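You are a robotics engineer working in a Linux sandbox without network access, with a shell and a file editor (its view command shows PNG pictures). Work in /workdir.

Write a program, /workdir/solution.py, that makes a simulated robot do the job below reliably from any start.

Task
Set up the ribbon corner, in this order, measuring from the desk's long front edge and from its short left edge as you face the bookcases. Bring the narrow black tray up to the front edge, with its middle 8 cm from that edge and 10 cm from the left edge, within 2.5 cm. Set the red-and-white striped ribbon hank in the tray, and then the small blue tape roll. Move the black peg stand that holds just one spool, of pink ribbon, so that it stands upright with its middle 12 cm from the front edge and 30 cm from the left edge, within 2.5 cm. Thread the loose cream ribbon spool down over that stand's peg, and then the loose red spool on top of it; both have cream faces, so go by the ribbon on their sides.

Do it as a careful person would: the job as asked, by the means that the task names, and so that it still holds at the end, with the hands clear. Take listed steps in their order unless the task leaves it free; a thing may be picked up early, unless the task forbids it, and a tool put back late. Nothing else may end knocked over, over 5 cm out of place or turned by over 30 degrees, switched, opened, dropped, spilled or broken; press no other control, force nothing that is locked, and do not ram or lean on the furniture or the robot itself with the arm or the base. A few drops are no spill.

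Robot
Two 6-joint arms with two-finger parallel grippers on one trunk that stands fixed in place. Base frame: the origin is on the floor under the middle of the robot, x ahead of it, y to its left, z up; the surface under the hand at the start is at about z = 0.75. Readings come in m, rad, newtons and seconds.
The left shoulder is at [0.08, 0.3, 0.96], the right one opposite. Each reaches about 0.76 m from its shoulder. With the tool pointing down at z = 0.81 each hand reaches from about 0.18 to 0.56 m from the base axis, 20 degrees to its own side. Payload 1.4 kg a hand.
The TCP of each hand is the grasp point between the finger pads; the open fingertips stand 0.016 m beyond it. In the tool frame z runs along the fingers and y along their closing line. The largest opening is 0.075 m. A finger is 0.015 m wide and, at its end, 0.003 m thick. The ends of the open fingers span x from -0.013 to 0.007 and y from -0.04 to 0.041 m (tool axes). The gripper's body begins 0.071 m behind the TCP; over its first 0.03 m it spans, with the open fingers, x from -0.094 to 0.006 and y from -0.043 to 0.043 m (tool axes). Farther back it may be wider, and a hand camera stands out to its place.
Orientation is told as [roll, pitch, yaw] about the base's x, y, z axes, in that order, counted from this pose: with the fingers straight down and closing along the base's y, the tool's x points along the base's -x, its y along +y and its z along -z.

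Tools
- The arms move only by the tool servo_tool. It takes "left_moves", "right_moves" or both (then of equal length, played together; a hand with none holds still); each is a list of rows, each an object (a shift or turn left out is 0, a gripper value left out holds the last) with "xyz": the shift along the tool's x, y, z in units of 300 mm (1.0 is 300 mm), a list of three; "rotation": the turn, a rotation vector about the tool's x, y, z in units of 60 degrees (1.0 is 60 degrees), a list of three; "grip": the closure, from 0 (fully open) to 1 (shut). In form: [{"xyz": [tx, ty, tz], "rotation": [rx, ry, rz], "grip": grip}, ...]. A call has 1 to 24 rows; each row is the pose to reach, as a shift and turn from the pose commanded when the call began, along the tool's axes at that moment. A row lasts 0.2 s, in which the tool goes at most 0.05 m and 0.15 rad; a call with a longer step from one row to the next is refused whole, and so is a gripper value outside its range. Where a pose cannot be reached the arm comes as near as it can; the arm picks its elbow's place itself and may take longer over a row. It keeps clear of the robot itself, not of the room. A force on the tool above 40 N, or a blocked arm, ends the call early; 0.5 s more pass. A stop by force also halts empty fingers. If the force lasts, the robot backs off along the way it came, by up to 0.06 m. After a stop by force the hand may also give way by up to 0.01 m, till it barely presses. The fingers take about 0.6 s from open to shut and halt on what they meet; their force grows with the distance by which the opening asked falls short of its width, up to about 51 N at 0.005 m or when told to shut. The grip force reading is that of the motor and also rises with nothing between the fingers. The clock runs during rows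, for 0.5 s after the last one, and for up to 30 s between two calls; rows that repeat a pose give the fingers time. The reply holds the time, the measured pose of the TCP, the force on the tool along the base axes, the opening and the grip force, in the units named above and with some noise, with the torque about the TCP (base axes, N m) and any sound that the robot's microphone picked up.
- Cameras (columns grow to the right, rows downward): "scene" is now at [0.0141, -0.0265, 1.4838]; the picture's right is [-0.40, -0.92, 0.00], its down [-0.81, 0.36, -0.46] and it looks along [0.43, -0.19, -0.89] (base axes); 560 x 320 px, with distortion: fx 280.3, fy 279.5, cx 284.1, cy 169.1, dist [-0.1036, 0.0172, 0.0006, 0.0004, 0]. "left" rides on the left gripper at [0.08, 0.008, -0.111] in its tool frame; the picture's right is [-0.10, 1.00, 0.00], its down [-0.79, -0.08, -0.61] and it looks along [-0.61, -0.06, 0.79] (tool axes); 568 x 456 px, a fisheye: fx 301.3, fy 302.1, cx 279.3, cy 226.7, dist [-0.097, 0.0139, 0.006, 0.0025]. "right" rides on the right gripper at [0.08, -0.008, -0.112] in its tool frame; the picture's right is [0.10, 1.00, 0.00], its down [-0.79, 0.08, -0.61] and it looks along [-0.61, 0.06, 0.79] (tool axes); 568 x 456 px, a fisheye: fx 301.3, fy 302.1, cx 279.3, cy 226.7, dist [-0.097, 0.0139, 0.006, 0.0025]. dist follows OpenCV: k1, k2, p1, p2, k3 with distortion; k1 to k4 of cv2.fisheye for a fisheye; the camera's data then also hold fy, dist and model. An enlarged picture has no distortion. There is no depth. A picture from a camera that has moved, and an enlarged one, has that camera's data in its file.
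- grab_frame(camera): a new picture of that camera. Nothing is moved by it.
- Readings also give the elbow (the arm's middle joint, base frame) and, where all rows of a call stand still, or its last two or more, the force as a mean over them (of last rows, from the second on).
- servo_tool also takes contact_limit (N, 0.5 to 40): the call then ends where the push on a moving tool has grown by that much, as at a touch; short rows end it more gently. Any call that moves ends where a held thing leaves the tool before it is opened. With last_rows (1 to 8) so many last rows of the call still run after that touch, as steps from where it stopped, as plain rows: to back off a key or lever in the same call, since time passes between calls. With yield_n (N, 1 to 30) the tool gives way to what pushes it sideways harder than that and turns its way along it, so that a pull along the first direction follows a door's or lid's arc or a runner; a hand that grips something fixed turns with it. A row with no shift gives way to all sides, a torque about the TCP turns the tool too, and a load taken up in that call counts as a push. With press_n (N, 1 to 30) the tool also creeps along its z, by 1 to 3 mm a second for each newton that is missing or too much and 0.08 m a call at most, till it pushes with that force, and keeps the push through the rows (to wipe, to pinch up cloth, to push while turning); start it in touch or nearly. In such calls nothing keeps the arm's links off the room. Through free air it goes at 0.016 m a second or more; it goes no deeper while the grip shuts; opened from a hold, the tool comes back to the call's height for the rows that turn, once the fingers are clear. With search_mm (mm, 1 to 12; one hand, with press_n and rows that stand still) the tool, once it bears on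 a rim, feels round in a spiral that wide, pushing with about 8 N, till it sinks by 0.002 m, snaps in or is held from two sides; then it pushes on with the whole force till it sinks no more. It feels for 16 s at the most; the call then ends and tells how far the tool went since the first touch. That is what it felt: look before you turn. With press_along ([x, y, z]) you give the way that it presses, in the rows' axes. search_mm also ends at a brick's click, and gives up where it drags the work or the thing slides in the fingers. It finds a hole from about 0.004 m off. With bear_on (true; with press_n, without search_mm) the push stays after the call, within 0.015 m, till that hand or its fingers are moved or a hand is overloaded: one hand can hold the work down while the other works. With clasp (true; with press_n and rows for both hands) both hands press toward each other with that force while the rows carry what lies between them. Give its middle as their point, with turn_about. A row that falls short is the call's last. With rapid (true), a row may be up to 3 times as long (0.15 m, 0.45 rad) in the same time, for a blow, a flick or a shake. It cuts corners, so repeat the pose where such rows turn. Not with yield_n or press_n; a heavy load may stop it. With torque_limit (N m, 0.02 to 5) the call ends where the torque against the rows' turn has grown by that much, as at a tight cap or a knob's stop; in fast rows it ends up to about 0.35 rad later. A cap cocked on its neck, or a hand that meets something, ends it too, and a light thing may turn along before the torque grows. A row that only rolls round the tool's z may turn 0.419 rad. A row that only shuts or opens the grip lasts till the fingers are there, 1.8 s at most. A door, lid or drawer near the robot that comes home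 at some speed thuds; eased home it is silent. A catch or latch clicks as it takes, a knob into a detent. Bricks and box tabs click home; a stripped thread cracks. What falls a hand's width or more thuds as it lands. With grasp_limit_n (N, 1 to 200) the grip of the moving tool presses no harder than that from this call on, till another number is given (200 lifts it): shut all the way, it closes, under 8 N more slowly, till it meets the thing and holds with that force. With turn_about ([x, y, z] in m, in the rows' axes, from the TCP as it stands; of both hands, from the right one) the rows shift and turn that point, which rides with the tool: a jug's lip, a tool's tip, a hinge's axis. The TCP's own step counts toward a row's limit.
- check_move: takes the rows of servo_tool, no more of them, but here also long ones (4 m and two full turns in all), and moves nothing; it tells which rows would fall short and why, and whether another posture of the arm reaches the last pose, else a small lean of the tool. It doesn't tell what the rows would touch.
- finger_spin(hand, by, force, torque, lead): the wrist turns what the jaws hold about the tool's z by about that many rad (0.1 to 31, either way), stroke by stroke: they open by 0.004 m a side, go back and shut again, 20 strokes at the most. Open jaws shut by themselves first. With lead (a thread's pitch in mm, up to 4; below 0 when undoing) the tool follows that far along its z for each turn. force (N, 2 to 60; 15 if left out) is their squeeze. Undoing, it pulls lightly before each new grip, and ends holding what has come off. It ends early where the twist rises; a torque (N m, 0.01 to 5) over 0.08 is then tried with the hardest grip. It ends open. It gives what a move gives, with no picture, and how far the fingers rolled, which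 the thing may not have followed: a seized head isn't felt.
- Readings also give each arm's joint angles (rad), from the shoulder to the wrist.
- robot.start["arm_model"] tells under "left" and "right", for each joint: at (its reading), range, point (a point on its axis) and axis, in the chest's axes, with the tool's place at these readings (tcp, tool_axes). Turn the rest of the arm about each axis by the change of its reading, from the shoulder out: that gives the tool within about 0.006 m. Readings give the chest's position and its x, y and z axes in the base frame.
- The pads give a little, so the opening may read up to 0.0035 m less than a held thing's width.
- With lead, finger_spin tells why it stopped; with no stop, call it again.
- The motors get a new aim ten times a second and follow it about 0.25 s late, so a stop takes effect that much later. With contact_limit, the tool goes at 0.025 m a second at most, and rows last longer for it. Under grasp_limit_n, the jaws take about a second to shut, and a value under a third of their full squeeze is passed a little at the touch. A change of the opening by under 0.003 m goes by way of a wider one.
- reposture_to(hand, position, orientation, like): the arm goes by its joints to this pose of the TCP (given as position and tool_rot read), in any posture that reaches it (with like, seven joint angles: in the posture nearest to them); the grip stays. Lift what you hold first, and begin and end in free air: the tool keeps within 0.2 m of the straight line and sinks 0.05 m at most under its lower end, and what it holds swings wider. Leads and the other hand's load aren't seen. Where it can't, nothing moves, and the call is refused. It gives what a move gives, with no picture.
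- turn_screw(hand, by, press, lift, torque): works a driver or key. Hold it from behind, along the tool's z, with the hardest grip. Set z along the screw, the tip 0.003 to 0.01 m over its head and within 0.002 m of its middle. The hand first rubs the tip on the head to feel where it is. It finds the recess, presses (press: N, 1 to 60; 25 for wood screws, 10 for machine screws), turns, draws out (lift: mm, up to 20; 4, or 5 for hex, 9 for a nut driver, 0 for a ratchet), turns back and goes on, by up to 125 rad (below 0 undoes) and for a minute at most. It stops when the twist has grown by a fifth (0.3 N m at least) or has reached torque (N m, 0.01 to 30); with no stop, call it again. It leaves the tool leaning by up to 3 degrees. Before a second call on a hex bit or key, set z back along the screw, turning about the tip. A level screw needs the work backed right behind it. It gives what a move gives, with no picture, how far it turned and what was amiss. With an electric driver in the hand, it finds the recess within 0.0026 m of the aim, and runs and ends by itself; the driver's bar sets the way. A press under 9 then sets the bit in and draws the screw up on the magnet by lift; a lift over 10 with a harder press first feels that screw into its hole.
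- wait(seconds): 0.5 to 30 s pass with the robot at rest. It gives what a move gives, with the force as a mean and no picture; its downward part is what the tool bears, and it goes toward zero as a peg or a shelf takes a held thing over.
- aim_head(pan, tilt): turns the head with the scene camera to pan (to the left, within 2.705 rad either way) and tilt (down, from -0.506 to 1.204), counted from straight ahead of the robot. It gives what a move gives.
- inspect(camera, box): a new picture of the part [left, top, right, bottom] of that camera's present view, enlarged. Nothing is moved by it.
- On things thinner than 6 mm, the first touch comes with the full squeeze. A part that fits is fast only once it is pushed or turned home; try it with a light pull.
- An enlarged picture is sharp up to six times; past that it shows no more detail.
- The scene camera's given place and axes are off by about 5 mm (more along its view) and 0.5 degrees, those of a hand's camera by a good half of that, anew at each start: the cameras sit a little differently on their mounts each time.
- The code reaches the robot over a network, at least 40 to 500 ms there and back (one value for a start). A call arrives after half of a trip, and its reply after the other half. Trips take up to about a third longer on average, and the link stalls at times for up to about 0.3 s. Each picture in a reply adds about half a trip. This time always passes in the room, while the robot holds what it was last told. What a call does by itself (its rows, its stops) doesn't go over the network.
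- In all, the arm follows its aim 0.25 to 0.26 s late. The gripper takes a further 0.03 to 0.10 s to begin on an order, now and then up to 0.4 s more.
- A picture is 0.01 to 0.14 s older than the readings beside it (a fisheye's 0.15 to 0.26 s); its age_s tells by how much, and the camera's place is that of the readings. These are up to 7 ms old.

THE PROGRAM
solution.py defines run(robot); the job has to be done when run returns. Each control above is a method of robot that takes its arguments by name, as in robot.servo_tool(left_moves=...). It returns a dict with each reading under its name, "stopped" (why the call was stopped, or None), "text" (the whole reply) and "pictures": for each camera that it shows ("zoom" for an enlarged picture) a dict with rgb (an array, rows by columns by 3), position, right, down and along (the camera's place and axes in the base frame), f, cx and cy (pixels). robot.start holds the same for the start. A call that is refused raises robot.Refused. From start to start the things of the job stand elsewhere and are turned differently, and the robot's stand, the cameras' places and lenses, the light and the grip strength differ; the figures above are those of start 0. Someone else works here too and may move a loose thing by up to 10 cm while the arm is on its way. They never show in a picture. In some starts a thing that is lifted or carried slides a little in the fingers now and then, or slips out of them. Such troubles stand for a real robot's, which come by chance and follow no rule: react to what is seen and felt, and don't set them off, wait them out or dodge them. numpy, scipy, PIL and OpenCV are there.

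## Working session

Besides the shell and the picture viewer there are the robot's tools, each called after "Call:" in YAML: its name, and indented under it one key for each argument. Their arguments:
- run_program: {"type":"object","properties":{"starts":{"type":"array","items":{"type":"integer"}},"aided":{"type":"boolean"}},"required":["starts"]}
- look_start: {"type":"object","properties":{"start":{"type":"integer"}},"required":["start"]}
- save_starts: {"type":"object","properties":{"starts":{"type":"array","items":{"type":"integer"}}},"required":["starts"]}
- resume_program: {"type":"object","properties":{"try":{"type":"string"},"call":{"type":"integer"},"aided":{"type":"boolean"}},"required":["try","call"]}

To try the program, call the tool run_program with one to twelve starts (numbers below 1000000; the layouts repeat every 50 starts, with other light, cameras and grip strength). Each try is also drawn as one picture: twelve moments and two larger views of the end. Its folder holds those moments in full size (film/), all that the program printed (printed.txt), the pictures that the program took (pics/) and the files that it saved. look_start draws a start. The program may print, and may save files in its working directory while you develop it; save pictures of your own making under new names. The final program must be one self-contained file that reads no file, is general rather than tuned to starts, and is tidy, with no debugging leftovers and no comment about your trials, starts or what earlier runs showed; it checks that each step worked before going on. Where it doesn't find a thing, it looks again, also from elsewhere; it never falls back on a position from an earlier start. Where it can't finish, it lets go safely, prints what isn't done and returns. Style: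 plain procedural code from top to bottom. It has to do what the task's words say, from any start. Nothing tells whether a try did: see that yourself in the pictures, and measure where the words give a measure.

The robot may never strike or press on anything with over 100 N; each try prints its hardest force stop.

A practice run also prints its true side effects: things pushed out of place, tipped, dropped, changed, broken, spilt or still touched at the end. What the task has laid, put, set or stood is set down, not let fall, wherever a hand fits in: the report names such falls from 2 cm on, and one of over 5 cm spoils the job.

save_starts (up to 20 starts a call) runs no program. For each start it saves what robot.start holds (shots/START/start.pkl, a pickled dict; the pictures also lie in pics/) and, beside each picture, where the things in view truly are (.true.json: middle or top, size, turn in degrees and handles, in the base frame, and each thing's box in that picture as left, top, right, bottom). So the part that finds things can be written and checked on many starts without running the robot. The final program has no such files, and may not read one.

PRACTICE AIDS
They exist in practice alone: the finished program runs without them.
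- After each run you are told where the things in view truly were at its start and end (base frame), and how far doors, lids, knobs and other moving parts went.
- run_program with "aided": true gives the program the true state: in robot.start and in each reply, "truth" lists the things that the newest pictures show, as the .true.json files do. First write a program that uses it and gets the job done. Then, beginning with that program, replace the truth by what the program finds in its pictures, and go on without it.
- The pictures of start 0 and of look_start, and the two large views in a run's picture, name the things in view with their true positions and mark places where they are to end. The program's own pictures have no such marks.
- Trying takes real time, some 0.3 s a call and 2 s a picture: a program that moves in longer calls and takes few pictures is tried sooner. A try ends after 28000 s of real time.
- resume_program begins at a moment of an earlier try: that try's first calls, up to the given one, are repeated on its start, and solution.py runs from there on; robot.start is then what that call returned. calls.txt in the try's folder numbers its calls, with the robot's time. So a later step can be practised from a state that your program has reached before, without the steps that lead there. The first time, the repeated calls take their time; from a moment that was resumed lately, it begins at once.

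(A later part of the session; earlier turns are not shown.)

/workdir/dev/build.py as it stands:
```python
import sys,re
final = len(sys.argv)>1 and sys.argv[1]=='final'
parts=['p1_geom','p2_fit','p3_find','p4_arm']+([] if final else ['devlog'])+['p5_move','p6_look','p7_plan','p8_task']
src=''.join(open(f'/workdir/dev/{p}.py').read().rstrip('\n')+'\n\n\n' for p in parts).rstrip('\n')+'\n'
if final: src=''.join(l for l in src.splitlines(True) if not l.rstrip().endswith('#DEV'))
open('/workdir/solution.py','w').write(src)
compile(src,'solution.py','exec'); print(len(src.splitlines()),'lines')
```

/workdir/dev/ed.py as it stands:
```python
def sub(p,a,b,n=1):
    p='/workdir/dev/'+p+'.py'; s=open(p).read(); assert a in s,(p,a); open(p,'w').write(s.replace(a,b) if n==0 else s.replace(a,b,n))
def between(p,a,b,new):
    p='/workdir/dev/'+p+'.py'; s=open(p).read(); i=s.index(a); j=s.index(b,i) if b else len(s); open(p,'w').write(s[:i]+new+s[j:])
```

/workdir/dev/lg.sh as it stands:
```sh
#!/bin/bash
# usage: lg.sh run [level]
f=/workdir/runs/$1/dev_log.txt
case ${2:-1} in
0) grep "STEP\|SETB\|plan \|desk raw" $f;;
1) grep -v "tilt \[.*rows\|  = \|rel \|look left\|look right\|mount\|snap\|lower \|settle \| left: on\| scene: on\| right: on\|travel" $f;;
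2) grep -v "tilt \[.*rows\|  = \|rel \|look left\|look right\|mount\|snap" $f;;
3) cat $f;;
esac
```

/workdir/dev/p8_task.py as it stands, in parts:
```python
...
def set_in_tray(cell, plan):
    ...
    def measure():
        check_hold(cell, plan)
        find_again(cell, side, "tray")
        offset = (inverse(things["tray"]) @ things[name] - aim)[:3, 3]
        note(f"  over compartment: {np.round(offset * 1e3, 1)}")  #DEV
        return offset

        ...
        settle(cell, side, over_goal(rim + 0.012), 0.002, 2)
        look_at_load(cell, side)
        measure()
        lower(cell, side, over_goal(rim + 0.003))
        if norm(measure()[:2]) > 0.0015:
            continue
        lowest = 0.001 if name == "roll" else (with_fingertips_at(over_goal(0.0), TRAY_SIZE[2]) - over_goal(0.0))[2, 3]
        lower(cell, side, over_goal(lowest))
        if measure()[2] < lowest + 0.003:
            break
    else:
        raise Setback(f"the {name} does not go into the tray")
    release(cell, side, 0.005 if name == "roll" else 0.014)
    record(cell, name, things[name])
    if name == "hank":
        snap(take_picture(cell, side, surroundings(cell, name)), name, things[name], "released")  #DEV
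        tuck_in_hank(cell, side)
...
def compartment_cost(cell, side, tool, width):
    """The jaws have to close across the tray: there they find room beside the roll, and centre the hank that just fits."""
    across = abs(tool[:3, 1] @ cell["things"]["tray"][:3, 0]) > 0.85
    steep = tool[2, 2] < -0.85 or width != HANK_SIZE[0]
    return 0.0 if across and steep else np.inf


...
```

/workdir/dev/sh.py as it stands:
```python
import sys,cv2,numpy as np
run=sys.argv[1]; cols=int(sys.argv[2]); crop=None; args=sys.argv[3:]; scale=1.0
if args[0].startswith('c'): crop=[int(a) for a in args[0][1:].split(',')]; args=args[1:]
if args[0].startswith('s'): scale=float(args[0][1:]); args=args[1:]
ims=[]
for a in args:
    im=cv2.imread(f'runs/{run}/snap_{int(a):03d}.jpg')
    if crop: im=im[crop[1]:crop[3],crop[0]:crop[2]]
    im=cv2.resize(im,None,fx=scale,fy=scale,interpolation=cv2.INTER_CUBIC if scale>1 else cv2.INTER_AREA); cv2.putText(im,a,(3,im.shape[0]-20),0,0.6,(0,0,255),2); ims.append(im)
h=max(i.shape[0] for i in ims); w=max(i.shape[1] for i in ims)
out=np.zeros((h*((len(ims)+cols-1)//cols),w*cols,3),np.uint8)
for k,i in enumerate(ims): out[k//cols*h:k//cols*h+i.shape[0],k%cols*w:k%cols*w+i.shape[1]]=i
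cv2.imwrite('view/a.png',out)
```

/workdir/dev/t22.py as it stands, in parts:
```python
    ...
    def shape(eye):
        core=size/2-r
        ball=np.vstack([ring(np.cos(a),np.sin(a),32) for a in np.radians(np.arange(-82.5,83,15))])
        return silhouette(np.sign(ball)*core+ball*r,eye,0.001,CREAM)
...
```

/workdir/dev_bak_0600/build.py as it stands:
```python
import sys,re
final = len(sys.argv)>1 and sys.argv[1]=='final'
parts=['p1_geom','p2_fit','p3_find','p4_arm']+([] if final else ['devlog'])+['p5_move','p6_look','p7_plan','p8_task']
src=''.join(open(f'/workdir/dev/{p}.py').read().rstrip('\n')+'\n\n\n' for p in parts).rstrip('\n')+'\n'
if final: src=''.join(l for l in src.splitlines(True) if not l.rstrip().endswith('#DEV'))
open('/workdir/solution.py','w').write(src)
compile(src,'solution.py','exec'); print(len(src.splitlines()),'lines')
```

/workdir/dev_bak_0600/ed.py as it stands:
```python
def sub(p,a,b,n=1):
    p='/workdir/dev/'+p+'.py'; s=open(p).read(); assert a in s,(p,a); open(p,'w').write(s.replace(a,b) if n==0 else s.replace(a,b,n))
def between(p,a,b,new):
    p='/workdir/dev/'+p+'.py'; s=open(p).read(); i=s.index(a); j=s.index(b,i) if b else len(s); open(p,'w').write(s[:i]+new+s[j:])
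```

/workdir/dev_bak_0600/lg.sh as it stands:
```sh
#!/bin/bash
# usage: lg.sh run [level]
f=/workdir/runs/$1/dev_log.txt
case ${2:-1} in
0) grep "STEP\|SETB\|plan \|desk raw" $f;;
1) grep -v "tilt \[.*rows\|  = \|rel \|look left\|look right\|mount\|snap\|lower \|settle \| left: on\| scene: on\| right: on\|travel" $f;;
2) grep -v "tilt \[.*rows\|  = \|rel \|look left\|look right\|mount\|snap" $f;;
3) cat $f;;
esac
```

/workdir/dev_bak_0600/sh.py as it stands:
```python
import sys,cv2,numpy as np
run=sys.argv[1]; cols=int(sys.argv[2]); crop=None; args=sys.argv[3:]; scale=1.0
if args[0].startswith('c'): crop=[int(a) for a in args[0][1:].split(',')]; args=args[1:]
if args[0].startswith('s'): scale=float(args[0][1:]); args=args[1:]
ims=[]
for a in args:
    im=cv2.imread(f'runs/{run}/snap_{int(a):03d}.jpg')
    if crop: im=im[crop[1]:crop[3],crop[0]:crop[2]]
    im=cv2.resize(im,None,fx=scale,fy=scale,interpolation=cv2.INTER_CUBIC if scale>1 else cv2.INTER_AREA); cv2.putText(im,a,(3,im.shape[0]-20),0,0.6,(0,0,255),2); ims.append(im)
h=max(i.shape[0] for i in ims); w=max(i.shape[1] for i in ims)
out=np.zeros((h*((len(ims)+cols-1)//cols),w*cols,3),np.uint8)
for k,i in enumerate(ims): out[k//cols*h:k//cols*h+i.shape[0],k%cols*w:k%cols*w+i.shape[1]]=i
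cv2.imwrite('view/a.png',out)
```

View /workdir/view/a.png

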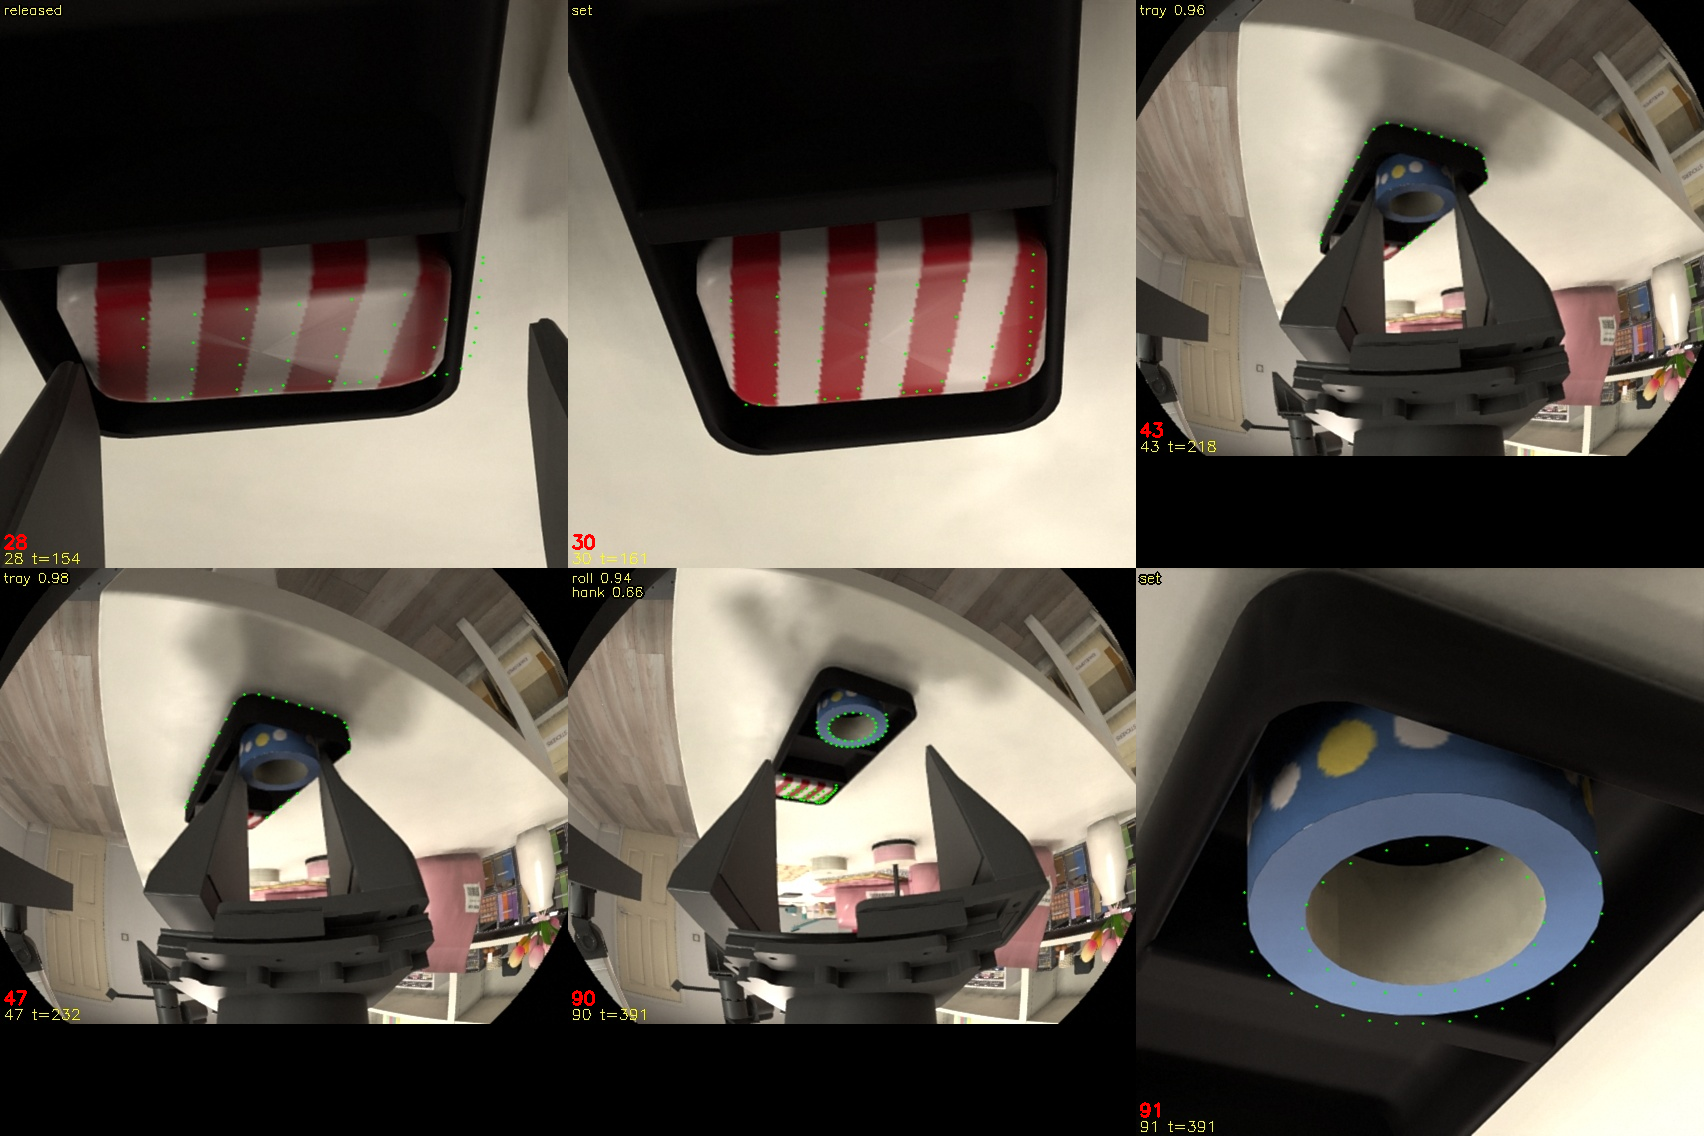

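```bash
cd /workdir && cat > /tmp/e3.py <<'EOF'
exec(open('dev/ed.py').read())
sub('p8_task', '[:3, 0]) > 0.85\n', '[:3, 0]) > 0.99\n')
sub('p8_task', 'if measure()[2] < lowest + 0.003:', 'if measure()[2] < max(lowest + 0.003, 0.6 * rim):')
EOF
python3 /tmp/e3.py && python3 dev/build.py; for r in 023_start1 023_start2 023_start4 024_start3 024_start7 024_start21 026_start71 026_start57 026_start12; do echo -n "$r "; grep -o "settle [a-z]* n=[0-9]" runs/$r/dev_log.txt | awk -F= '{s+=$2;n++} END {printf "%d settles mean n %.2f; ", n, s/n}'; echo "rim $(grep -c 'over rim' runs/$r/dev_log.txt) grip $(grep -c 'at grip' runs/$r/dev_log.txt) shut $(grep -c 'shut:' runs/$r/dev_log.txt) spoolat $(grep -c 'spool at' runs/$r/dev_log.txt)"; done; (for a in 0 20; do python3 dev/t13.py $a $((a+20)) > /tmp/t13_$a.txt 2>&1 & done; wait; cat /tmp/t13_{0,20}.txt | grep -o "^[0-9]* [0-9]*\|roll:[^|]*" | tr '\n' ' ')
```

```text
1630 lines
023_start1 42 settles mean n 1.90; rim 8 grip 6 shut 6 spoolat 13
023_start2 34 settles mean n 1.59; rim 7 grip 6 shut 6 spoolat 8
023_start4 41 settles mean n 1.54; rim 10 grip 7 shut 6 spoolat 10
024_start3 38 settles mean n 1.13; rim 8 grip 7 shut 7 spoolat 8
024_start7 55 settles mean n 1.75; rim 20 grip 12 shut 6 spoolat 10
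024_start21 79 settles mean n 1.80; rim 38 grip 15 shut 8 spoolat 14
026_start71 42 settles mean n 1.43; rim 8 grip 8 shut 8 spoolat 10
026_start57 37 settles mean n 1.62; rim 8 grip 6 shut 6 spoolat 8
026_start12 58 settles mean n 1.29; rim 9 grip 9 shut 9 spoolat 10
0 6 roll:r p15 y90>90 c0.1 1 6 roll:l p-0 y-90>-90 c0.0 2 6 roll:l p-0 y-90>-90 c0.0 3 6 roll:l p15 y-15>-90 c0.2 4 6 roll:l p-0 y-90>-90 c0.0 5 6 roll:r p28 y90>90 c0.3 6 6 roll:l p28 y-90>-90 c0.2 7 6 roll:l p-0 y-90>-90 c0.0 8 6 roll:l p-0 y-90>-90 c0.0 9 6 roll:l p-0 y-90>-90 c0.0 10 6 roll:l p28 y-45>-90 c0.3 11 6 roll:l p-0 y-90>-90 c0.0 12 6 roll:r p28 y90>90 c0.2 13 6 roll:l p-0 y-105>-90 c0.0 14 6 roll:l p15 y-90>-90 c0.1 15 6 roll:l p-0 y-105>-90 c0.0 16 6 roll:l p-0 y-90>-90 c0.0 17 6 roll:l p28 y-75>-90 c0.3 18 6 roll:l p28 y-90>-90 c0.2 19 6 roll:l p-0 y-90>-90 c0.0 20 6 roll:l p-0 y-120>-90 c0.1 21 7 roll:l p38 y-30>-90 c0.5 22 6 roll:l p-0 y-90>-90 c0.0 23 6 roll:l p15 y-60>-90 c0.1 24 6 roll:r p15 y90>90 c0.1 25 6 roll:l p-0 y-90>-90 c0.0 26 6 roll:l p28 y-90>-90 c0.2 27 6 roll:l p-0 y-90>-90 c0.0 28 6 roll:l p-0 y-90>-90 c0.0 29 6 roll:l p15 y-75>-90 c0.1 30 6 roll:l p-0 y-90>-90 c0.0 31 7 roll:l p-0 y-90>-90 c0.0 32 6 roll:l p-0 y-90>-90 c0.0 33 6 roll:l p-0 y-90>-90 c0.0 34 7 roll:l p28 y-90>-90 c0.2 35 6 roll:l p-0 y-90>-90 c0.0 36 6 roll:l p28 y-30>-90 c0.4 37 6 roll:r p15 y90>90 c0.1 38 6 roll:l p28 y-45>-90 c0.3 39 6 roll:l p-0 y-90>-90 c0.0 
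```

Call:
run_program:
  starts: [13,8,25,30,31,34,11,36]

```text
start 13: the program ran to its end; ended at 345 s after 336 calls; force stops 0; side effects: none; picture: runs/027_start13/film.png
truly, at the start (base frame, m): ribbon tray middle [0.686, -0.019, 0.758], turned 0.0 degrees; white packing desk middle [0.755, -0.95, 0.375], turned -90.0 degrees; striped ribbon hank middle [0.492, 0.155, 0.757], turned -100.0 degrees; ribbon tray top [0.686, -0.019, 0.754], turned 0.0 degrees; washi tape roll middle [0.471, 0.052, 0.758], turned -87.0 degrees; tall ribbon stand middle [0.541, -0.117, 0.82], turned -100.0 degrees; ribbon spool middle [0.473, -0.218, 0.762], turned 170.0 degrees; ribbon spool middle [0.344, -0.199, 0.762], turned 36.0 degrees; sheet of tissue paper middle [0.405, -0.44, 0.75], its own corners [[0.305, -0.315, 0.75], [0.305, -0.565, 0.75], [0.505, -0.565, 0.75], [0.505, -0.315, 0.75]], 100% lying open; ribbon spool middle [0.541, -0.117, 0.77], turned -100.0 degrees; flat yellow parcel middle [0.703, -0.478, 0.757], turned -32.0 degrees; flat pink parcel middle [0.708, -0.484, 0.764], turned -31.0 degrees; bubble wrap sheet middle [0.699, -0.495, 0.752], turned -90.0 degrees; small filled mailer middle [0.748, -0.477, 0.833], turned -90.0 degrees; crumpled filled mailer middle [0.826, -0.288, 0.85], turned -90.0 degrees
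truly, at the end (base frame, m): ribbon tray middle [0.364, 0.103, 0.758], turned 2.0 degrees; white packing desk middle [0.755, -0.95, 0.375], turned -90.0 degrees; striped ribbon hank middle [0.366, 0.057, 0.761], turned -179.0 degrees; ribbon tray top [0.364, 0.103, 0.754], turned 2.0 degrees; washi tape roll middle [0.364, 0.148, 0.762], turned -69.0 degrees; tall ribbon stand middle [0.397, -0.097, 0.82], turned -99.0 degrees; ribbon spool middle [0.396, -0.096, 0.793], turned 170.0 degrees; ribbon spool middle [0.397, -0.097, 0.816], turned 32.0 degrees; sheet of tissue paper middle [0.405, -0.44, 0.75], its own corners [[0.305, -0.315, 0.75], [0.305, -0.565, 0.75], [0.505, -0.565, 0.75], [0.505, -0.315, 0.75]], 100% lying open; ribbon spool middle [0.397, -0.097, 0.77], turned -99.0 degrees; flat yellow parcel middle [0.703, -0.478, 0.757], turned -32.0 degrees; flat pink parcel middle [0.708, -0.484, 0.764], turned -31.0 degrees; bubble wrap sheet middle [0.699, -0.495, 0.752], turned -90.0 degrees; small filled mailer middle [0.748, -0.477, 0.833], turned -90.0 degrees; order card middle [0.58, -0.765, 0.75], turned -90.0 degrees
The ribbon corner is set up.

start 8: the program ran to its end; ended at 594 s after 559 calls; force stops 0; side effects: none; picture: runs/027_start8/film.png
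truly, at the start (base frame, m): ribbon tray middle [0.599, 0.113, 0.758], turned 0.0 degrees; white packing desk middle [0.705, -0.9, 0.375], turned -90.0 degrees; striped ribbon hank middle [0.54, 0.23, 0.757], turned 120.0 degrees; ribbon tray top [0.599, 0.113, 0.754], turned 0.0 degrees; washi tape roll middle [0.435, 0.145, 0.758], turned 127.0 degrees; tall ribbon stand middle [0.507, -0.047, 0.82], turned -57.0 degrees; ribbon spool middle [0.427, -0.164, 0.762], turned -95.0 degrees; ribbon spool middle [0.304, -0.166, 0.762], turned 56.0 degrees; sheet of tissue paper middle [0.355, -0.39, 0.75], its own corners [[0.255, -0.265, 0.75], [0.255, -0.515, 0.75], [0.455, -0.515, 0.75], [0.455, -0.265, 0.75]], 100% lying open; ribbon spool middle [0.507, -0.047, 0.77], turned -57.0 degrees; flat yellow parcel middle [0.653, -0.428, 0.757], turned -32.0 degrees; flat pink parcel middle [0.658, -0.434, 0.764], turned -31.0 degrees; bubble wrap sheet middle [0.649, -0.445, 0.752], turned -90.0 degrees; small filled mailer middle [0.698, -0.427, 0.833], turned -90.0 degrees; crumpled filled mailer middle [0.776, -0.238, 0.85], turned -90.0 degrees
truly, at the end (base frame, m): ribbon tray middle [0.321, 0.152, 0.758], turned 0.0 degrees; white packing desk middle [0.705, -0.9, 0.375], turned -90.0 degrees; striped ribbon hank middle [0.321, 0.108, 0.761], turned 1.0 degrees; ribbon tray top [0.321, 0.152, 0.754], turned 0.0 degrees; washi tape roll middle [0.321, 0.196, 0.762], turned 128.0 degrees; tall ribbon stand middle [0.351, -0.052, 0.82], turned -53.0 degrees; ribbon spool middle [0.352, -0.052, 0.793], turned -94.0 degrees; ribbon spool middle [0.351, -0.053, 0.816], turned 57.0 degrees; sheet of tissue paper middle [0.355, -0.39, 0.75], its own corners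 [[0.255, -0.265, 0.75], [0.255, -0.515, 0.75], [0.455, -0.515, 0.75], [0.455, -0.265, 0.75]], 100% lying open; flat yellow parcel middle [0.653, -0.428, 0.757], turned -32.0 degrees; flat pink parcel middle [0.658, -0.434, 0.764], turned -31.0 degrees; bubble wrap sheet middle [0.649, -0.445, 0.752], turned -90.0 degrees; small filled mailer middle [0.698, -0.427, 0.833], turned -90.0 degrees; order card middle [0.53, -0.715, 0.75], turned -90.0 degrees; ribbon spool middle [0.352, -0.053, 0.77], turned -54.0 degrees
Trying again: the roll does not go into the tray
Trying again: the roll does not go into the tray
The ribbon corner is set up.

start 25: the program ran to its end; ended at 443 s after 385 calls; force stops 0; side effects: none; picture: runs/027_start25/film.png
truly, at the start (base frame, m): ribbon tray middle [0.492, 0.111, 0.758], turned 0.0 degrees; white packing desk middle [0.705, -0.85, 0.375], turned -90.0 degrees; striped ribbon hank middle [0.46, 0.233, 0.757], turned 29.0 degrees; ribbon tray top [0.492, 0.111, 0.754], turned 0.0 degrees; washi tape roll middle [0.322, 0.08, 0.758], turned 60.0 degrees; tall ribbon stand middle [0.496, -0.013, 0.82], turned -165.0 degrees; ribbon spool middle [0.481, -0.119, 0.762], turned -36.0 degrees; ribbon spool middle [0.264, -0.105, 0.762], turned -123.0 degrees; sheet of tissue paper middle [0.355, -0.34, 0.75], its own corners [[0.255, -0.215, 0.75], [0.255, -0.465, 0.75], [0.455, -0.465, 0.75], [0.455, -0.215, 0.75]], 100% lying open; flat yellow parcel middle [0.653, -0.378, 0.757], turned -32.0 degrees; flat pink parcel middle [0.658, -0.384, 0.764], turned -31.0 degrees; bubble wrap sheet middle [0.649, -0.395, 0.752], turned -90.0 degrees; small filled mailer middle [0.698, -0.377, 0.833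], turned -90.0 degrees; ribbon spool middle [0.496, -0.013, 0.77], turned -165.0 degrees; crumpled filled mailer middle [0.776, -0.188, 0.85], turned -90.0 degrees; order card middle [0.53, -0.665, 0.75], turned -90.0 degrees
truly, at the end (base frame, m): ribbon tray middle [0.306, 0.201, 0.758], turned -1.0 degrees; white packing desk middle [0.705, -0.85, 0.375], turned -90.0 degrees; striped ribbon hank middle [0.306, 0.161, 0.761], turned 0.0 degrees; ribbon tray top [0.306, 0.201, 0.754], turned -1.0 degrees; washi tape roll middle [0.306, 0.245, 0.762], turned 60.0 degrees; tall ribbon stand middle [0.35, 0.003, 0.82], turned -164.0 degrees; ribbon spool middle [0.351, 0.003, 0.793], turned -44.0 degrees; ribbon spool middle [0.351, 0.004, 0.816], turned -124.0 degrees; sheet of tissue paper middle [0.355, -0.34, 0.75], its own corners [[0.255, -0.215, 0.75], [0.255, -0.465, 0.75], [0.455, -0.465, 0.75], [0.455, -0.215, 0.75]], 100% lying open; order card middle [0.53, -0.665, 0.75], turned -90.0 degrees; flat yellow parcel middle [0.653, -0.378, 0.757], turned -32.0 degrees; flat pink parcel middle [0.658, -0.384, 0.764], turned -31.0 degrees; bubble wrap sheet middle [0.649, -0.395, 0.752], turned -90.0 degrees; small filled mailer middle [0.698, -0.377, 0.833], turned -90.0 degrees; ribbon spool middle [0.35, 0.003, 0.77], turned -164.0 degrees
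Trying again: the spool and the peg are not both in sight
The ribbon corner is set up.

start 30: the program ran to its end; ended at 360 s after 340 calls; force stops 0; side effects: none; picture: runs/027_start30/film.png
truly, at the start (base frame, m): ribbon tray middle [0.601, 0.103, 0.758], turned 0.0 degrees; white packing desk middle [0.755, -0.85, 0.375], turned -90.0 degrees; striped ribbon hank middle [0.575, 0.26, 0.757], turned -30.0 degrees; ribbon tray top [0.601, 0.103, 0.754], turned 0.0 degrees; washi tape roll middle [0.373, 0.048, 0.758], turned -42.0 degrees; tall ribbon stand middle [0.516, -0.006, 0.82], turned 75.0 degrees; ribbon spool middle [0.441, -0.137, 0.762], turned -47.0 degrees; ribbon spool middle [0.319, -0.106, 0.762], turned 30.0 degrees; sheet of tissue paper middle [0.405, -0.34, 0.75], its own corners [[0.305, -0.215, 0.75], [0.305, -0.465, 0.75], [0.505, -0.465, 0.75], [0.505, -0.215, 0.75]], 100% lying open; flat yellow parcel middle [0.703, -0.378, 0.757], turned -32.0 degrees; ribbon spool middle [0.516, -0.006, 0.77], turned 75.0 degrees; flat pink parcel middle [0.708, -0.384, 0.764], turned -31.0 degrees; bubble wrap sheet middle [0.699, -0.395, 0.752], turned -90.0 degrees; small filled mailer middle [0.748, -0.377, 0.833], turned -90.0 degrees; order card middle [0.58, -0.665, 0.75], turned -90.0 degrees; crumpled filled mailer middle [0.826, -0.188, 0.85], turned -90.0 degrees
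truly, at the end (base frame, m): ribbon tray middle [0.357, 0.201, 0.758], turned 0.0 degrees; white packing desk middle [0.755, -0.85, 0.375], turned -90.0 degrees; striped ribbon hank middle [0.357, 0.157, 0.761], turned 180.0 degrees; ribbon tray top [0.357, 0.201, 0.754], turned 0.0 degrees; washi tape roll middle [0.357, 0.244, 0.762], turned -43.0 degrees; tall ribbon stand middle [0.399, 0.003, 0.82], turned 75.0 degrees; ribbon spool middle [0.4, 0.001, 0.793], turned -48.0 degrees; ribbon spool middle [0.399, 0.003, 0.816], turned 30.0 degrees; sheet of tissue paper middle [0.405, -0.34, 0.75], its own corners [[0.305, -0.215, 0.75], [0.305, -0.465, 0.75], [0.505, -0.465, 0.75], [0.505, -0.215, 0.75]], 100% lying open; order card middle [0.58, -0.665, 0.75], turned -90.0 degrees; flat yellow parcel middle [0.703, -0.378, 0.757], turned -32.0 degrees; flat pink parcel middle [0.708, -0.384, 0.764], turned -31.0 degrees; bubble wrap sheet middle [0.699, -0.395, 0.752], turned -90.0 degrees; small filled mailer middle [0.748, -0.377, 0.833], turned -90.0 degrees
The ribbon corner is set up.

start 31: the program ran to its end; ended at 429 s after 386 calls; force stops 0; side effects: none; picture: runs/027_start31/film.png
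truly, at the start (base frame, m): ribbon tray middle [0.547, 0.06, 0.758], turned 0.0 degrees; white packing desk middle [0.805, -0.9, 0.375], turned -90.0 degrees; striped ribbon hank middle [0.616, 0.217, 0.757], turned -30.0 degrees; ribbon tray top [0.547, 0.06, 0.754], turned 0.0 degrees; washi tape roll middle [0.528, 0.227, 0.758], turned 138.0 degrees; tall ribbon stand middle [0.558, -0.069, 0.82], turned -60.0 degrees; ribbon spool middle [0.529, -0.199, 0.762], turned 177.0 degrees; ribbon spool middle [0.38, -0.173, 0.762], turned -85.0 degrees; sheet of tissue paper middle [0.455, -0.39, 0.75], its own corners [[0.355, -0.265, 0.75], [0.355, -0.515, 0.75], [0.555, -0.515, 0.75], [0.555, -0.265, 0.75]], 100% lying open; ribbon spool middle [0.558, -0.069, 0.77], turned -60.0 degrees; flat yellow parcel middle [0.753, -0.428, 0.757], turned -32.0 degrees; flat pink parcel middle [0.758, -0.434, 0.764], turned -31.0 degrees; bubble wrap sheet middle [0.749, -0.445, 0.752], turned -90.0 degrees; small filled mailer middle [0.798, -0.427, 0.833], turned -90.0 degrees
truly, at the end (base frame, m): ribbon tray middle [0.41, 0.146, 0.758], turned 0.0 degrees; white packing desk middle [0.805, -0.9, 0.375], turned -90.0 degrees; striped ribbon hank middle [0.411, 0.103, 0.761], turned 0.0 degrees; ribbon tray top [0.41, 0.146, 0.754], turned 0.0 degrees; washi tape roll middle [0.41, 0.19, 0.762], turned 154.0 degrees; tall ribbon stand middle [0.45, -0.05, 0.82], turned -60.0 degrees; ribbon spool middle [0.451, -0.049, 0.793], turned 178.0 degrees; ribbon spool middle [0.45, -0.05, 0.816], turned -85.0 degrees; sheet of tissue paper middle [0.455, -0.39, 0.75], its own corners [[0.355, -0.265, 0.75], [0.355, -0.515, 0.75], [0.555, -0.515, 0.75], [0.555, -0.265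, 0.75]], 100% lying open; ribbon spool middle [0.45, -0.05, 0.77], turned -60.0 degrees
Trying again: the tray has been moved
The ribbon corner is set up.

start 34: the program ran to its end; ended at 603 s after 572 calls; force stops 0; side effects: none; picture: runs/027_start34/film.png
truly, at the start (base frame, m): ribbon tray middle [0.635, 0.078, 0.758], turned 0.0 degrees; white packing desk middle [0.805, -0.9, 0.375], turned -90.0 degrees; striped ribbon hank middle [0.61, 0.237, 0.757], turned -178.0 degrees; ribbon tray top [0.635, 0.078, 0.754], turned 0.0 degrees; washi tape roll middle [0.537, 0.088, 0.758], turned 158.0 degrees; tall ribbon stand middle [0.562, -0.095, 0.82], turned 175.0 degrees; ribbon spool middle [0.54, -0.18, 0.762], turned -90.0 degrees; ribbon spool middle [0.437, -0.193, 0.762], turned 178.0 degrees; sheet of tissue paper middle [0.455, -0.39, 0.75], its own corners [[0.355, -0.265, 0.75], [0.355, -0.515, 0.75], [0.555, -0.515, 0.75], [0.555, -0.265, 0.75]], 100% lying open; ribbon spool middle [0.562, -0.095, 0.77], turned 175.0 degrees; flat yellow parcel middle [0.753, -0.428, 0.757], turned -32.0 degrees; flat pink parcel middle [0.758, -0.434, 0.764], turned -31.0 degrees; bubble wrap sheet middle [0.749, -0.445, 0.752], turned -90.0 degrees; small filled mailer middle [0.798, -0.427, 0.833], turned -90.0 degrees
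truly, at the end (base frame, m): ribbon tray middle [0.417, 0.146, 0.758], turned 0.0 degrees; white packing desk middle [0.805, -0.9, 0.375], turned -90.0 degrees; striped ribbon hank middle [0.61, 0.237, 0.757], turned -178.0 degrees; ribbon tray top [0.417, 0.146, 0.754], turned 0.0 degrees; washi tape roll middle [0.436, 0.04, 0.758], turned 175.0 degrees; tall ribbon stand middle [0.428, -0.069, 0.82], turned -175.0 degrees; ribbon spool middle [0.54, -0.18, 0.762], turned -90.0 degrees; ribbon spool middle [0.437, -0.193, 0.762], turned 178.0 degrees; sheet of tissue paper middle [0.455, -0.39, 0.75], its own corners [[0.355, -0.265, 0.75], [0.355, -0.515, 0.75], [0.555, -0.515, 0.75], [0.555, -0.265, 0.75]], 100% lying open; ribbon spool middle [0.428, -0.069, 0.77], turned -175.0 degrees
Trying again: the roll is not where it was
Not done: hank, roll, stand, cream spool, red spool

start 11: the program ran to its end; ended at 997 s after 1049 calls; force stops 0; side effects: none; picture: runs/027_start11/film.png
truly, at the start (base frame, m): ribbon tray middle [0.676, 0.092, 0.758], turned 0.0 degrees; white packing desk middle [0.805, -0.85, 0.375], turned -90.0 degrees; striped ribbon hank middle [0.524, 0.236, 0.757], turned 142.0 degrees; ribbon tray top [0.676, 0.092, 0.754], turned 0.0 degrees; washi tape roll middle [0.421, 0.037, 0.758], turned 97.0 degrees; tall ribbon stand middle [0.608, -0.033, 0.82], turned -98.0 degrees; ribbon spool middle [0.582, -0.141, 0.762], turned -50.0 degrees; ribbon spool middle [0.385, -0.099, 0.762], turned 147.0 degrees; sheet of tissue paper middle [0.455, -0.34, 0.75], its own corners [[0.355, -0.215, 0.75], [0.355, -0.465, 0.75], [0.555, -0.465, 0.75], [0.555, -0.215, 0.75]], 100% lying open; ribbon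 spool middle [0.608, -0.033, 0.77], turned -98.0 degrees; flat yellow parcel middle [0.753, -0.378, 0.757], turned -32.0 degrees; flat pink parcel middle [0.758, -0.384, 0.764], turned -31.0 degrees; bubble wrap sheet middle [0.749, -0.395, 0.752], turned -90.0 degrees; small filled mailer middle [0.798, -0.377, 0.833], turned -90.0 degrees
truly, at the end (base frame, m): ribbon tray middle [0.419, 0.206, 0.758], turned 1.0 degrees; white packing desk middle [0.805, -0.85, 0.375], turned -90.0 degrees; striped ribbon hank middle [0.418, 0.206, 0.761], turned -179.0 degrees; ribbon tray top [0.419, 0.206, 0.754], turned 1.0 degrees; washi tape roll middle [0.42, 0.164, 0.762], turned 94.0 degrees; tall ribbon stand middle [0.452, 0.006, 0.82], turned -99.0 degrees; ribbon spool middle [0.452, 0.006, 0.793], turned -33.0 degrees; ribbon spool middle [0.453, 0.006, 0.816], turned 150.0 degrees; sheet of tissue paper middle [0.455, -0.34, 0.75], its own corners [[0.355, -0.215, 0.75], [0.355, -0.465, 0.75], [0.555, -0.465, 0.75], [0.555, -0.215, 0.75]], 100% lying open; order card middle [0.63, -0.665, 0.75], turned -90.0 degrees
Trying again: the roll does not go into the tray
Trying again: the roll does not go into the tray
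Trying again: the roll does not go into the tray
Trying again: the roll does not go into the tray
Trying again: the roll does not go into the tray
Trying again: the roll does not go into the tray
Trying again: the roll does not go into the tray
Trying again: there is no clear way for the right hand
The ribbon corner is set up.

start 36: the program ran to its end; ended at 640 s after 562 calls; force stops 0; side effects: none; picture: runs/027_start36/film.png
truly, at the start (base frame, m): ribbon tray middle [0.664, 0.105, 0.758], turned 0.0 degrees; white packing desk middle [0.805, -0.9, 0.375], turned -90.0 degrees; striped ribbon hank middle [0.587, 0.157, 0.757], turned -54.0 degrees; ribbon tray top [0.664, 0.105, 0.754], turned 0.0 degrees; washi tape roll middle [0.563, 0.021, 0.758], turned 103.0 degrees; tall ribbon stand middle [0.614, -0.071, 0.82], turned 90.0 degrees; ribbon spool middle [0.575, -0.189, 0.762], turned -28.0 degrees; ribbon spool middle [0.379, -0.186, 0.762], turned -6.0 degrees; sheet of tissue paper middle [0.455, -0.39, 0.75], its own corners [[0.355, -0.265, 0.75], [0.355, -0.515, 0.75], [0.555, -0.515, 0.75], [0.555, -0.265, 0.75]], 100% lying open; ribbon spool middle [0.614, -0.071, 0.77], turned 90.0 degrees; flat yellow parcel middle [0.753, -0.428, 0.757], turned -32.0 degrees; flat pink parcel middle [0.758, -0.434, 0.764], turned -31.0 degrees; bubble wrap sheet middle [0.749, -0.445, 0.752], turned -90.0 degrees; small filled mailer middle [0.798, -0.427, 0.833], turned -90.0 degrees
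truly, at the end (base frame, m): ribbon tray middle [0.413, 0.151, 0.758], turned 0.0 degrees; white packing desk middle [0.805, -0.9, 0.375], turned -90.0 degrees; striped ribbon hank middle [0.412, 0.111, 0.761], turned -180.0 degrees; ribbon tray top [0.413, 0.151, 0.754], turned 0.0 degrees; washi tape roll middle [0.413, 0.195, 0.762], turned 45.0 degrees; tall ribbon stand middle [0.449, -0.049, 0.82], turned 93.0 degrees; ribbon spool middle [0.449, -0.048, 0.793], turned -13.0 degrees; ribbon spool middle [0.448, -0.048, 0.816], turned -5.0 degrees; sheet of tissue paper middle [0.455, -0.39, 0.75], its own corners [[0.355, -0.265, 0.75], [0.355, -0.515, 0.75], [0.555, -0.515, 0.75], [0.555, -0.265, 0.75]], 100% lying open; ribbon spool middle [0.449, -0.049, 0.77], turned 93.0 degrees; order card middle [0.63, -0.715, 0.75], turned -90.0 degrees; flat yellow parcel middle [0.753, -0.428, 0.757], turned -32.0 degrees; flat pink parcel middle [0.758, -0.434, 0.764], turned -31.0 degrees
Trying again: row 1 steps farther than a row can; nothing moved
Trying again: there is no clear way for the right hand
Trying again: row 1 steps farther than a row can; nothing moved
Trying again: there is no clear way for the right hand
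Trying again: there is no clear way for the right hand
The ribbon corner is set up.
```

```bash
cd /workdir; dev/lg.sh 027_start8 1 | awk '/STEP roll/{f=1} /STEP stand/{f=0} f' | grep -v "in hand roll: \[ *-*0\.[0-2]* \+-*0\. " | cut -c1-150 | head -50; echo; dev/lg.sh 027_start11 1 | awk '/STEP roll/{f=1} /STEP stand/{f=0} f' | grep -v "in hand roll: \[ *-*0\.[0-2]* \+-*0\. " | cut -c1-150 | head -40
```

```text
 133.2 STEP roll
 133.2  plan roll: cost 0.00 left pick [ 0.433  0.149  0.769 -1.571 -0.     0.   ] place [ 0.319  0.2    0.773 -1.565 -0.     0.   ] width 0.036
 145.3   over rim: miss [-0.6  0.5 -1.1]
 151.9   at grip: seen=True miss [-0.1  0.8  0.1]
 153.9   shut: 0.0352 force 31.2
 155.4    in hand roll: [-1.   0.  -0.6] rot [0.  0.2 0. ] at [-1.   0.3  9. ]
 160.0    in hand roll: [ 0.4  0.  -0.7] rot [0.  0.3 0. ] at [-0.7  0.4  8.3]
 160.0   over compartment: [ 1.2  1.5 26.8]
 163.7   over compartment: [ 0.3 -0.2 16. ]
 168.2   over compartment: [ 0.7 -0.1 13.2]
 170.8   over compartment: [-1.   1.5 25.1]
 174.6   over compartment: [-0.3  0.1 15.8]
 179.0   over compartment: [ 0.1 -0.1 12.9]
 181.6   over compartment: [-1.4  0.3 23.4]
 185.3   over compartment: [ 1.8 -1.8 15.7]
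 186.6   over compartment: [-0.2  1.5 24.3]
 191.6   over compartment: [-0.9  0.  14.3]
 195.0   over compartment: [-0.1 -0.2 12.9]
 197.5   over compartment: [ 2.4 -2.3 24.6]
 201.4   over compartment: [-0.1  0.2 15.7]
 205.9   over compartment: [ 0.2 -0.5 13. ]
 208.4   over compartment: [ 0.3  1.1 23.8]
 212.2   over compartment: [-2.   2.7 14.2]
 213.7   over compartment: [ 0.7 -1.2 23.9]
 217.4   over compartment: [ 0.7 -0.2 16. ]
 221.8   over compartment: [ 0.1 -0.1 13.7]
 221.8 SETBACK the roll does not go into the tray
 238.1 STEP roll
 238.1  plan roll: cost 0.00 left pick [ 0.428  0.148  0.769 -1.571 -0.     0.   ] place [ 0.319  0.2    0.773 -1.565 -0.     0.   ] width 0.036
 250.3   over rim: miss [ 0.7 -0.4  0. ]
 256.8   at grip: seen=True miss [-1.1  0.1 -1.1]
 259.3   shut: 0.0352 force 30.9
 260.8    in hand roll: [-0.3  0.  -1.3] rot [ 0. -0. -0.] at [-1.   0.3  8.7]
 265.5    in hand roll: [ 0.3  0.  -0.6] rot [0.  0.4 0. ] at [-0.7  0.4  8.1]
 265.5   over compartment: [ 0.6  0.4 26.2]
 270.2   over compartment: [-0.4 -1.4 14.9]
 273.7   over compartment: [-0.7 -0.5 13.3]
 276.2   over compartment: [-0.2  1.1 23.3]
 279.9   over compartment: [ 0.2  0.5 15.4]
 284.5   over compartment: [ 0.8 -0.5 13. ]
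 287.1   over compartment: [-1.5 -0.7 23.6]
 290.9   over compartment: [-3.   0.9 14.6]
 293.4   over compartment: [-0.1  1.8 23.8]
 297.2   over compartment: [-1.7  0.4 15.7]
 298.6   over compartment: [-0.6 -1.5 23. ]
 302.3   over compartment: [ 1.4 -0.4 15.8]
 306.9   over compartment: [ 0.3  0.4 13.1]
 309.4   over compartment: [ 1.4 -2.3 24.4]
 313.3   over compartment: [-1.3  0.9 14.9]
 314.8   over compartment: [ 0.5  2.2 25.3]

 106.8 STEP roll
 106.8  plan roll: cost 0.00 left pick [ 0.432  0.04   0.769 -1.571 -0.     0.   ] place [ 0.426  0.17   0.773 -1.559 -0.     0.   ] width 0.036
 121.0   over rim: miss [ 0.2  1.2 -0.1]
 128.9   at grip: seen=True miss [ 0.3  0.2 -1.3]
 130.6   shut: 0.0346 force 32.7
 132.5    in hand roll: [ 0.4  0.  -0.3] rot [0.  0.7 0. ] at [0.7 0.5 9.7]
 136.8    in hand roll: [ 0.3  0.  -0.4] rot [0.  0.5 0. ] at [1.  0.6 9.3]
 136.8   over compartment: [ 1.   2.7 25.7]
 140.0   over compartment: [-0.7  5.9 15.6]
 141.4   over compartment: [-0.8  4.3 23.6]
 144.6   over compartment: [-0.9  2.1 16.1]
 145.7   over compartment: [-0.7  4.5 22. ]
 149.0   over compartment: [ 0.   0.7 16.2]
 154.0   over compartment: [-0.5  1.2 11.8]
 156.3   over compartment: [ 2.5 -0.3 23.4]
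 158.6   over compartment: [-1.6  0.8 16. ]
 159.8   over compartment: [ 0.2  0.3 25.1]
 163.0   over compartment: [-1.  -0.5 16.5]
 167.1   over compartment: [ 0.3 -2.3 12. ]
 169.4   over compartment: [ 1.2  3.  23.6]
 172.6   over compartment: [-0.6 -0.3 15.6]
 176.9   over compartment: [-0.7 -0.4 11.7]
 179.2   over compartment: [ 0.6  1.4 21.5]
 180.5   over compartment: [-2.5  3.4 15.2]
 180.5 SETBACK the roll does not go into the tray
 195.6 STEP roll
 195.6  plan roll: cost 0.00 left pick [ 0.431  0.039  0.769 -1.571 -0.     0.   ] place [ 0.427  0.17   0.773 -1.556 -0.     0.   ] width 0.036
 209.0   over rim: miss [0.4 0.5 0.2]
 215.9   at grip: seen=True miss [ 0.3 -0.7  0.1]
 217.6   shut: 0.0347 force 32.7
 218.9    in hand roll: [-0.6  0.  -0.5] rot [0.  0.1 0. ] at [-1.   0.5  8.5]
 223.2    in hand roll: [ 0.3  0.  -0.5] rot [0.  0.6 0. ] at [-0.8  0.6  8. ]
 223.2   over compartment: [-0.7  0.8 26.6]
 226.4   over compartment: [-1.4  3.  15.3]
 227.6   over compartment: [-0.5  6.2 24. ]
 230.8   over compartment: [-0.1  1.3 16.8]
 235.8   over compartment: [ 0.4  1.9 11.6]
 238.4   over compartment: [ 2.4  3.7 25. ]
 241.6   over compartment: [ 0.6  0.3 17.4]
 246.7   over compartment: [-0.5 -1.2 11.8]
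```

```bash
cd /workdir && grep "snap" runs/027_start8/dev_log.txt | awk '$1>=150 && $1<=182' | awk '{printf "%s:%s:%s ", $1,$3,$4}'; echo; grep "snap" runs/027_start11/dev_log.txt | awk '$1>=128 && $1<=182' | awk '{printf "%s:%s:%s ", $1,$3,$4}'; echo; awk '$1>=160 && $1<=180' runs/027_start8/dev_log.txt | grep "rel \|tilt\|look" | cut -c1-140
```

```text
151.9:32:roll 155.4:33:roll 160.0:34:roll 160.0:35:tray 160.0:35:hank 163.7:36:tray 163.7:36:hank 168.2:37:tray 170.8:38:roll 170.8:39:tray 170.8:39:hank 174.6:40:tray 174.6:40:hank 179.0:41:tray 181.6:42:roll 181.6:43:tray 181.6:43:hank 
128.9:26:roll 132.5:27:roll 136.8:28:roll 136.8:29:tray 136.8:29:stand 136.8:29:hank 140.0:30:tray 140.0:30:stand 140.0:30:hank 141.4:31:roll 141.4:32:tray 141.4:32:stand 141.4:32:hank 144.6:33:tray 144.6:33:stand 144.6:33:hank 145.7:34:roll 145.7:35:tray 145.7:35:stand 145.7:35:hank 149.0:36:tray 149.0:36:stand 149.0:36:hank 154.0:37:tray 154.0:37:stand 154.0:37:hank 156.3:38:roll 156.3:39:tray 156.3:39:stand 156.3:39:hank 158.6:40:tray 158.6:40:stand 158.6:40:hank 159.8:41:roll 159.8:42:tray 159.8:42:stand 159.8:42:hank 163.0:43:tray 163.0:43:stand 163.0:43:hank 167.1:44:tray 167.1:44:stand 167.1:44:hank 169.4:45:roll 169.4:46:tray 169.4:46:stand 169.4:46:hank 172.6:47:tray 172.6:47:stand 172.6:47:hank 176.9:48:tray 176.9:48:stand 176.9:48:hank 179.2:49:roll 179.2:50:tray 179.2:50:stand 179.2:50:hank 180.5:51:tray 180.5:51:stand 180.5:51:hank 
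 160.0    rel tray [-44.2  -1.8  39.8] zoom=False
 160.0    rel hank [-88.9  -3.3  35.9] zoom=False
 160.0    tray: tilt [-0.4  0. ] pos [1.6 0.9 0.9] rows=5 chi=1
 160.0    hank: tilt [0.1 0.2] pos [ 0.2  1.6 -1. ] rows=5 chi=1
 160.0   look left: ['tray', 'hank'] errors [-0.  -0.5  1.2  2.6  1.1  3.1] [14.8  3.7  0.1]
 163.7    rel tray [-43.   -0.9  27.6] zoom=False
 163.7    rel hank [-87.9  -3.   25.1] zoom=False
 163.7    hank: tilt [0. 0.] pos [-0.1 -0.  -0.4] rows=5 chi=0
 163.7    tray: tilt [0.9 0.1] pos [-0.1 -0.4 -0.7] rows=5 chi=0
 163.7   look left: ['tray', 'hank'] errors [-0.  -0.5  1.2  2.6  1.1  3.1] [14.8  3.6  0.1]
 168.2    rel tray [-43.1  -1.4  25.4] zoom=False
 168.2    tray: tilt [ 0.6 -0.2] pos [0.6 0.3 0.2] rows=5 chi=0
 168.2   look left: ['tray'] errors [-0.  -0.5  1.2  2.6  1.2  3.1] [14.9  3.7  0.1]
 170.8    rel tray [-44.5   1.   37.6] zoom=False
 170.8    rel hank [-89.3  -0.7  33.7] zoom=False
 170.8    tray: tilt [-0.4  0.3] pos [-0.4  0.2 -0.3] rows=5 chi=0
 170.8    hank: tilt [ 0.1 -0. ] pos [-0.4  0.  -1.1] rows=5 chi=0
 170.8   look left: ['tray', 'hank'] errors [ 0.  -0.5  1.2  2.6  1.1  3.1] [15.   3.9  0.1]
 174.6    rel tray [-43.2  -0.5  27.7] zoom=False
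 174.6    rel hank [-88.   -2.6  24.6] zoom=False
 174.6    hank: tilt [ 0. -0.] pos [ 0.2 -0.  -0.5] rows=5 chi=0
 174.6    tray: tilt [0.5 0.1] pos [ 0.3 -0.  -0.3] rows=5 chi=0
 174.6   look left: ['tray', 'hank'] errors [ 0.  -0.5  1.2  2.6  1.2  3.1] [15.1  3.9  0.1]
 179.0    rel tray [-42.8  -0.4  25.4] zoom=False
 179.0    tray: tilt [ 0.7 -0.2] pos [-0.3 -0.   0.2] rows=5 chi=0
 179.0   look left: ['tray'] errors [ 0.  -0.5  1.2  2.6  1.2  3.1] [15.   3.8  0.1]
```

```bash
cd /workdir && python3 dev/sh.py 027_start8 3 32 34 38 && cp view/a.png view/b.png && python3 dev/sh.py 027_start8 3 c170,80,400,300 s2.4 35 37 41 && cp view/a.png view/c.png && python3 dev/sh.py 027_start11 3 c170,80,400,300 s2.4 29 37 48 && python3 -c "
import cv2,numpy as np
ims=[cv2.imread(f'view/{n}.png') for n in 'bca']
w=max(i.shape[1] for i in ims)
cv2.imwrite('view/a.png',np.vstack([np.pad(i,((0,0),(0,w-i.shape[1]),(0,0))) for i in ims]))"
```

```text
(no output)
```

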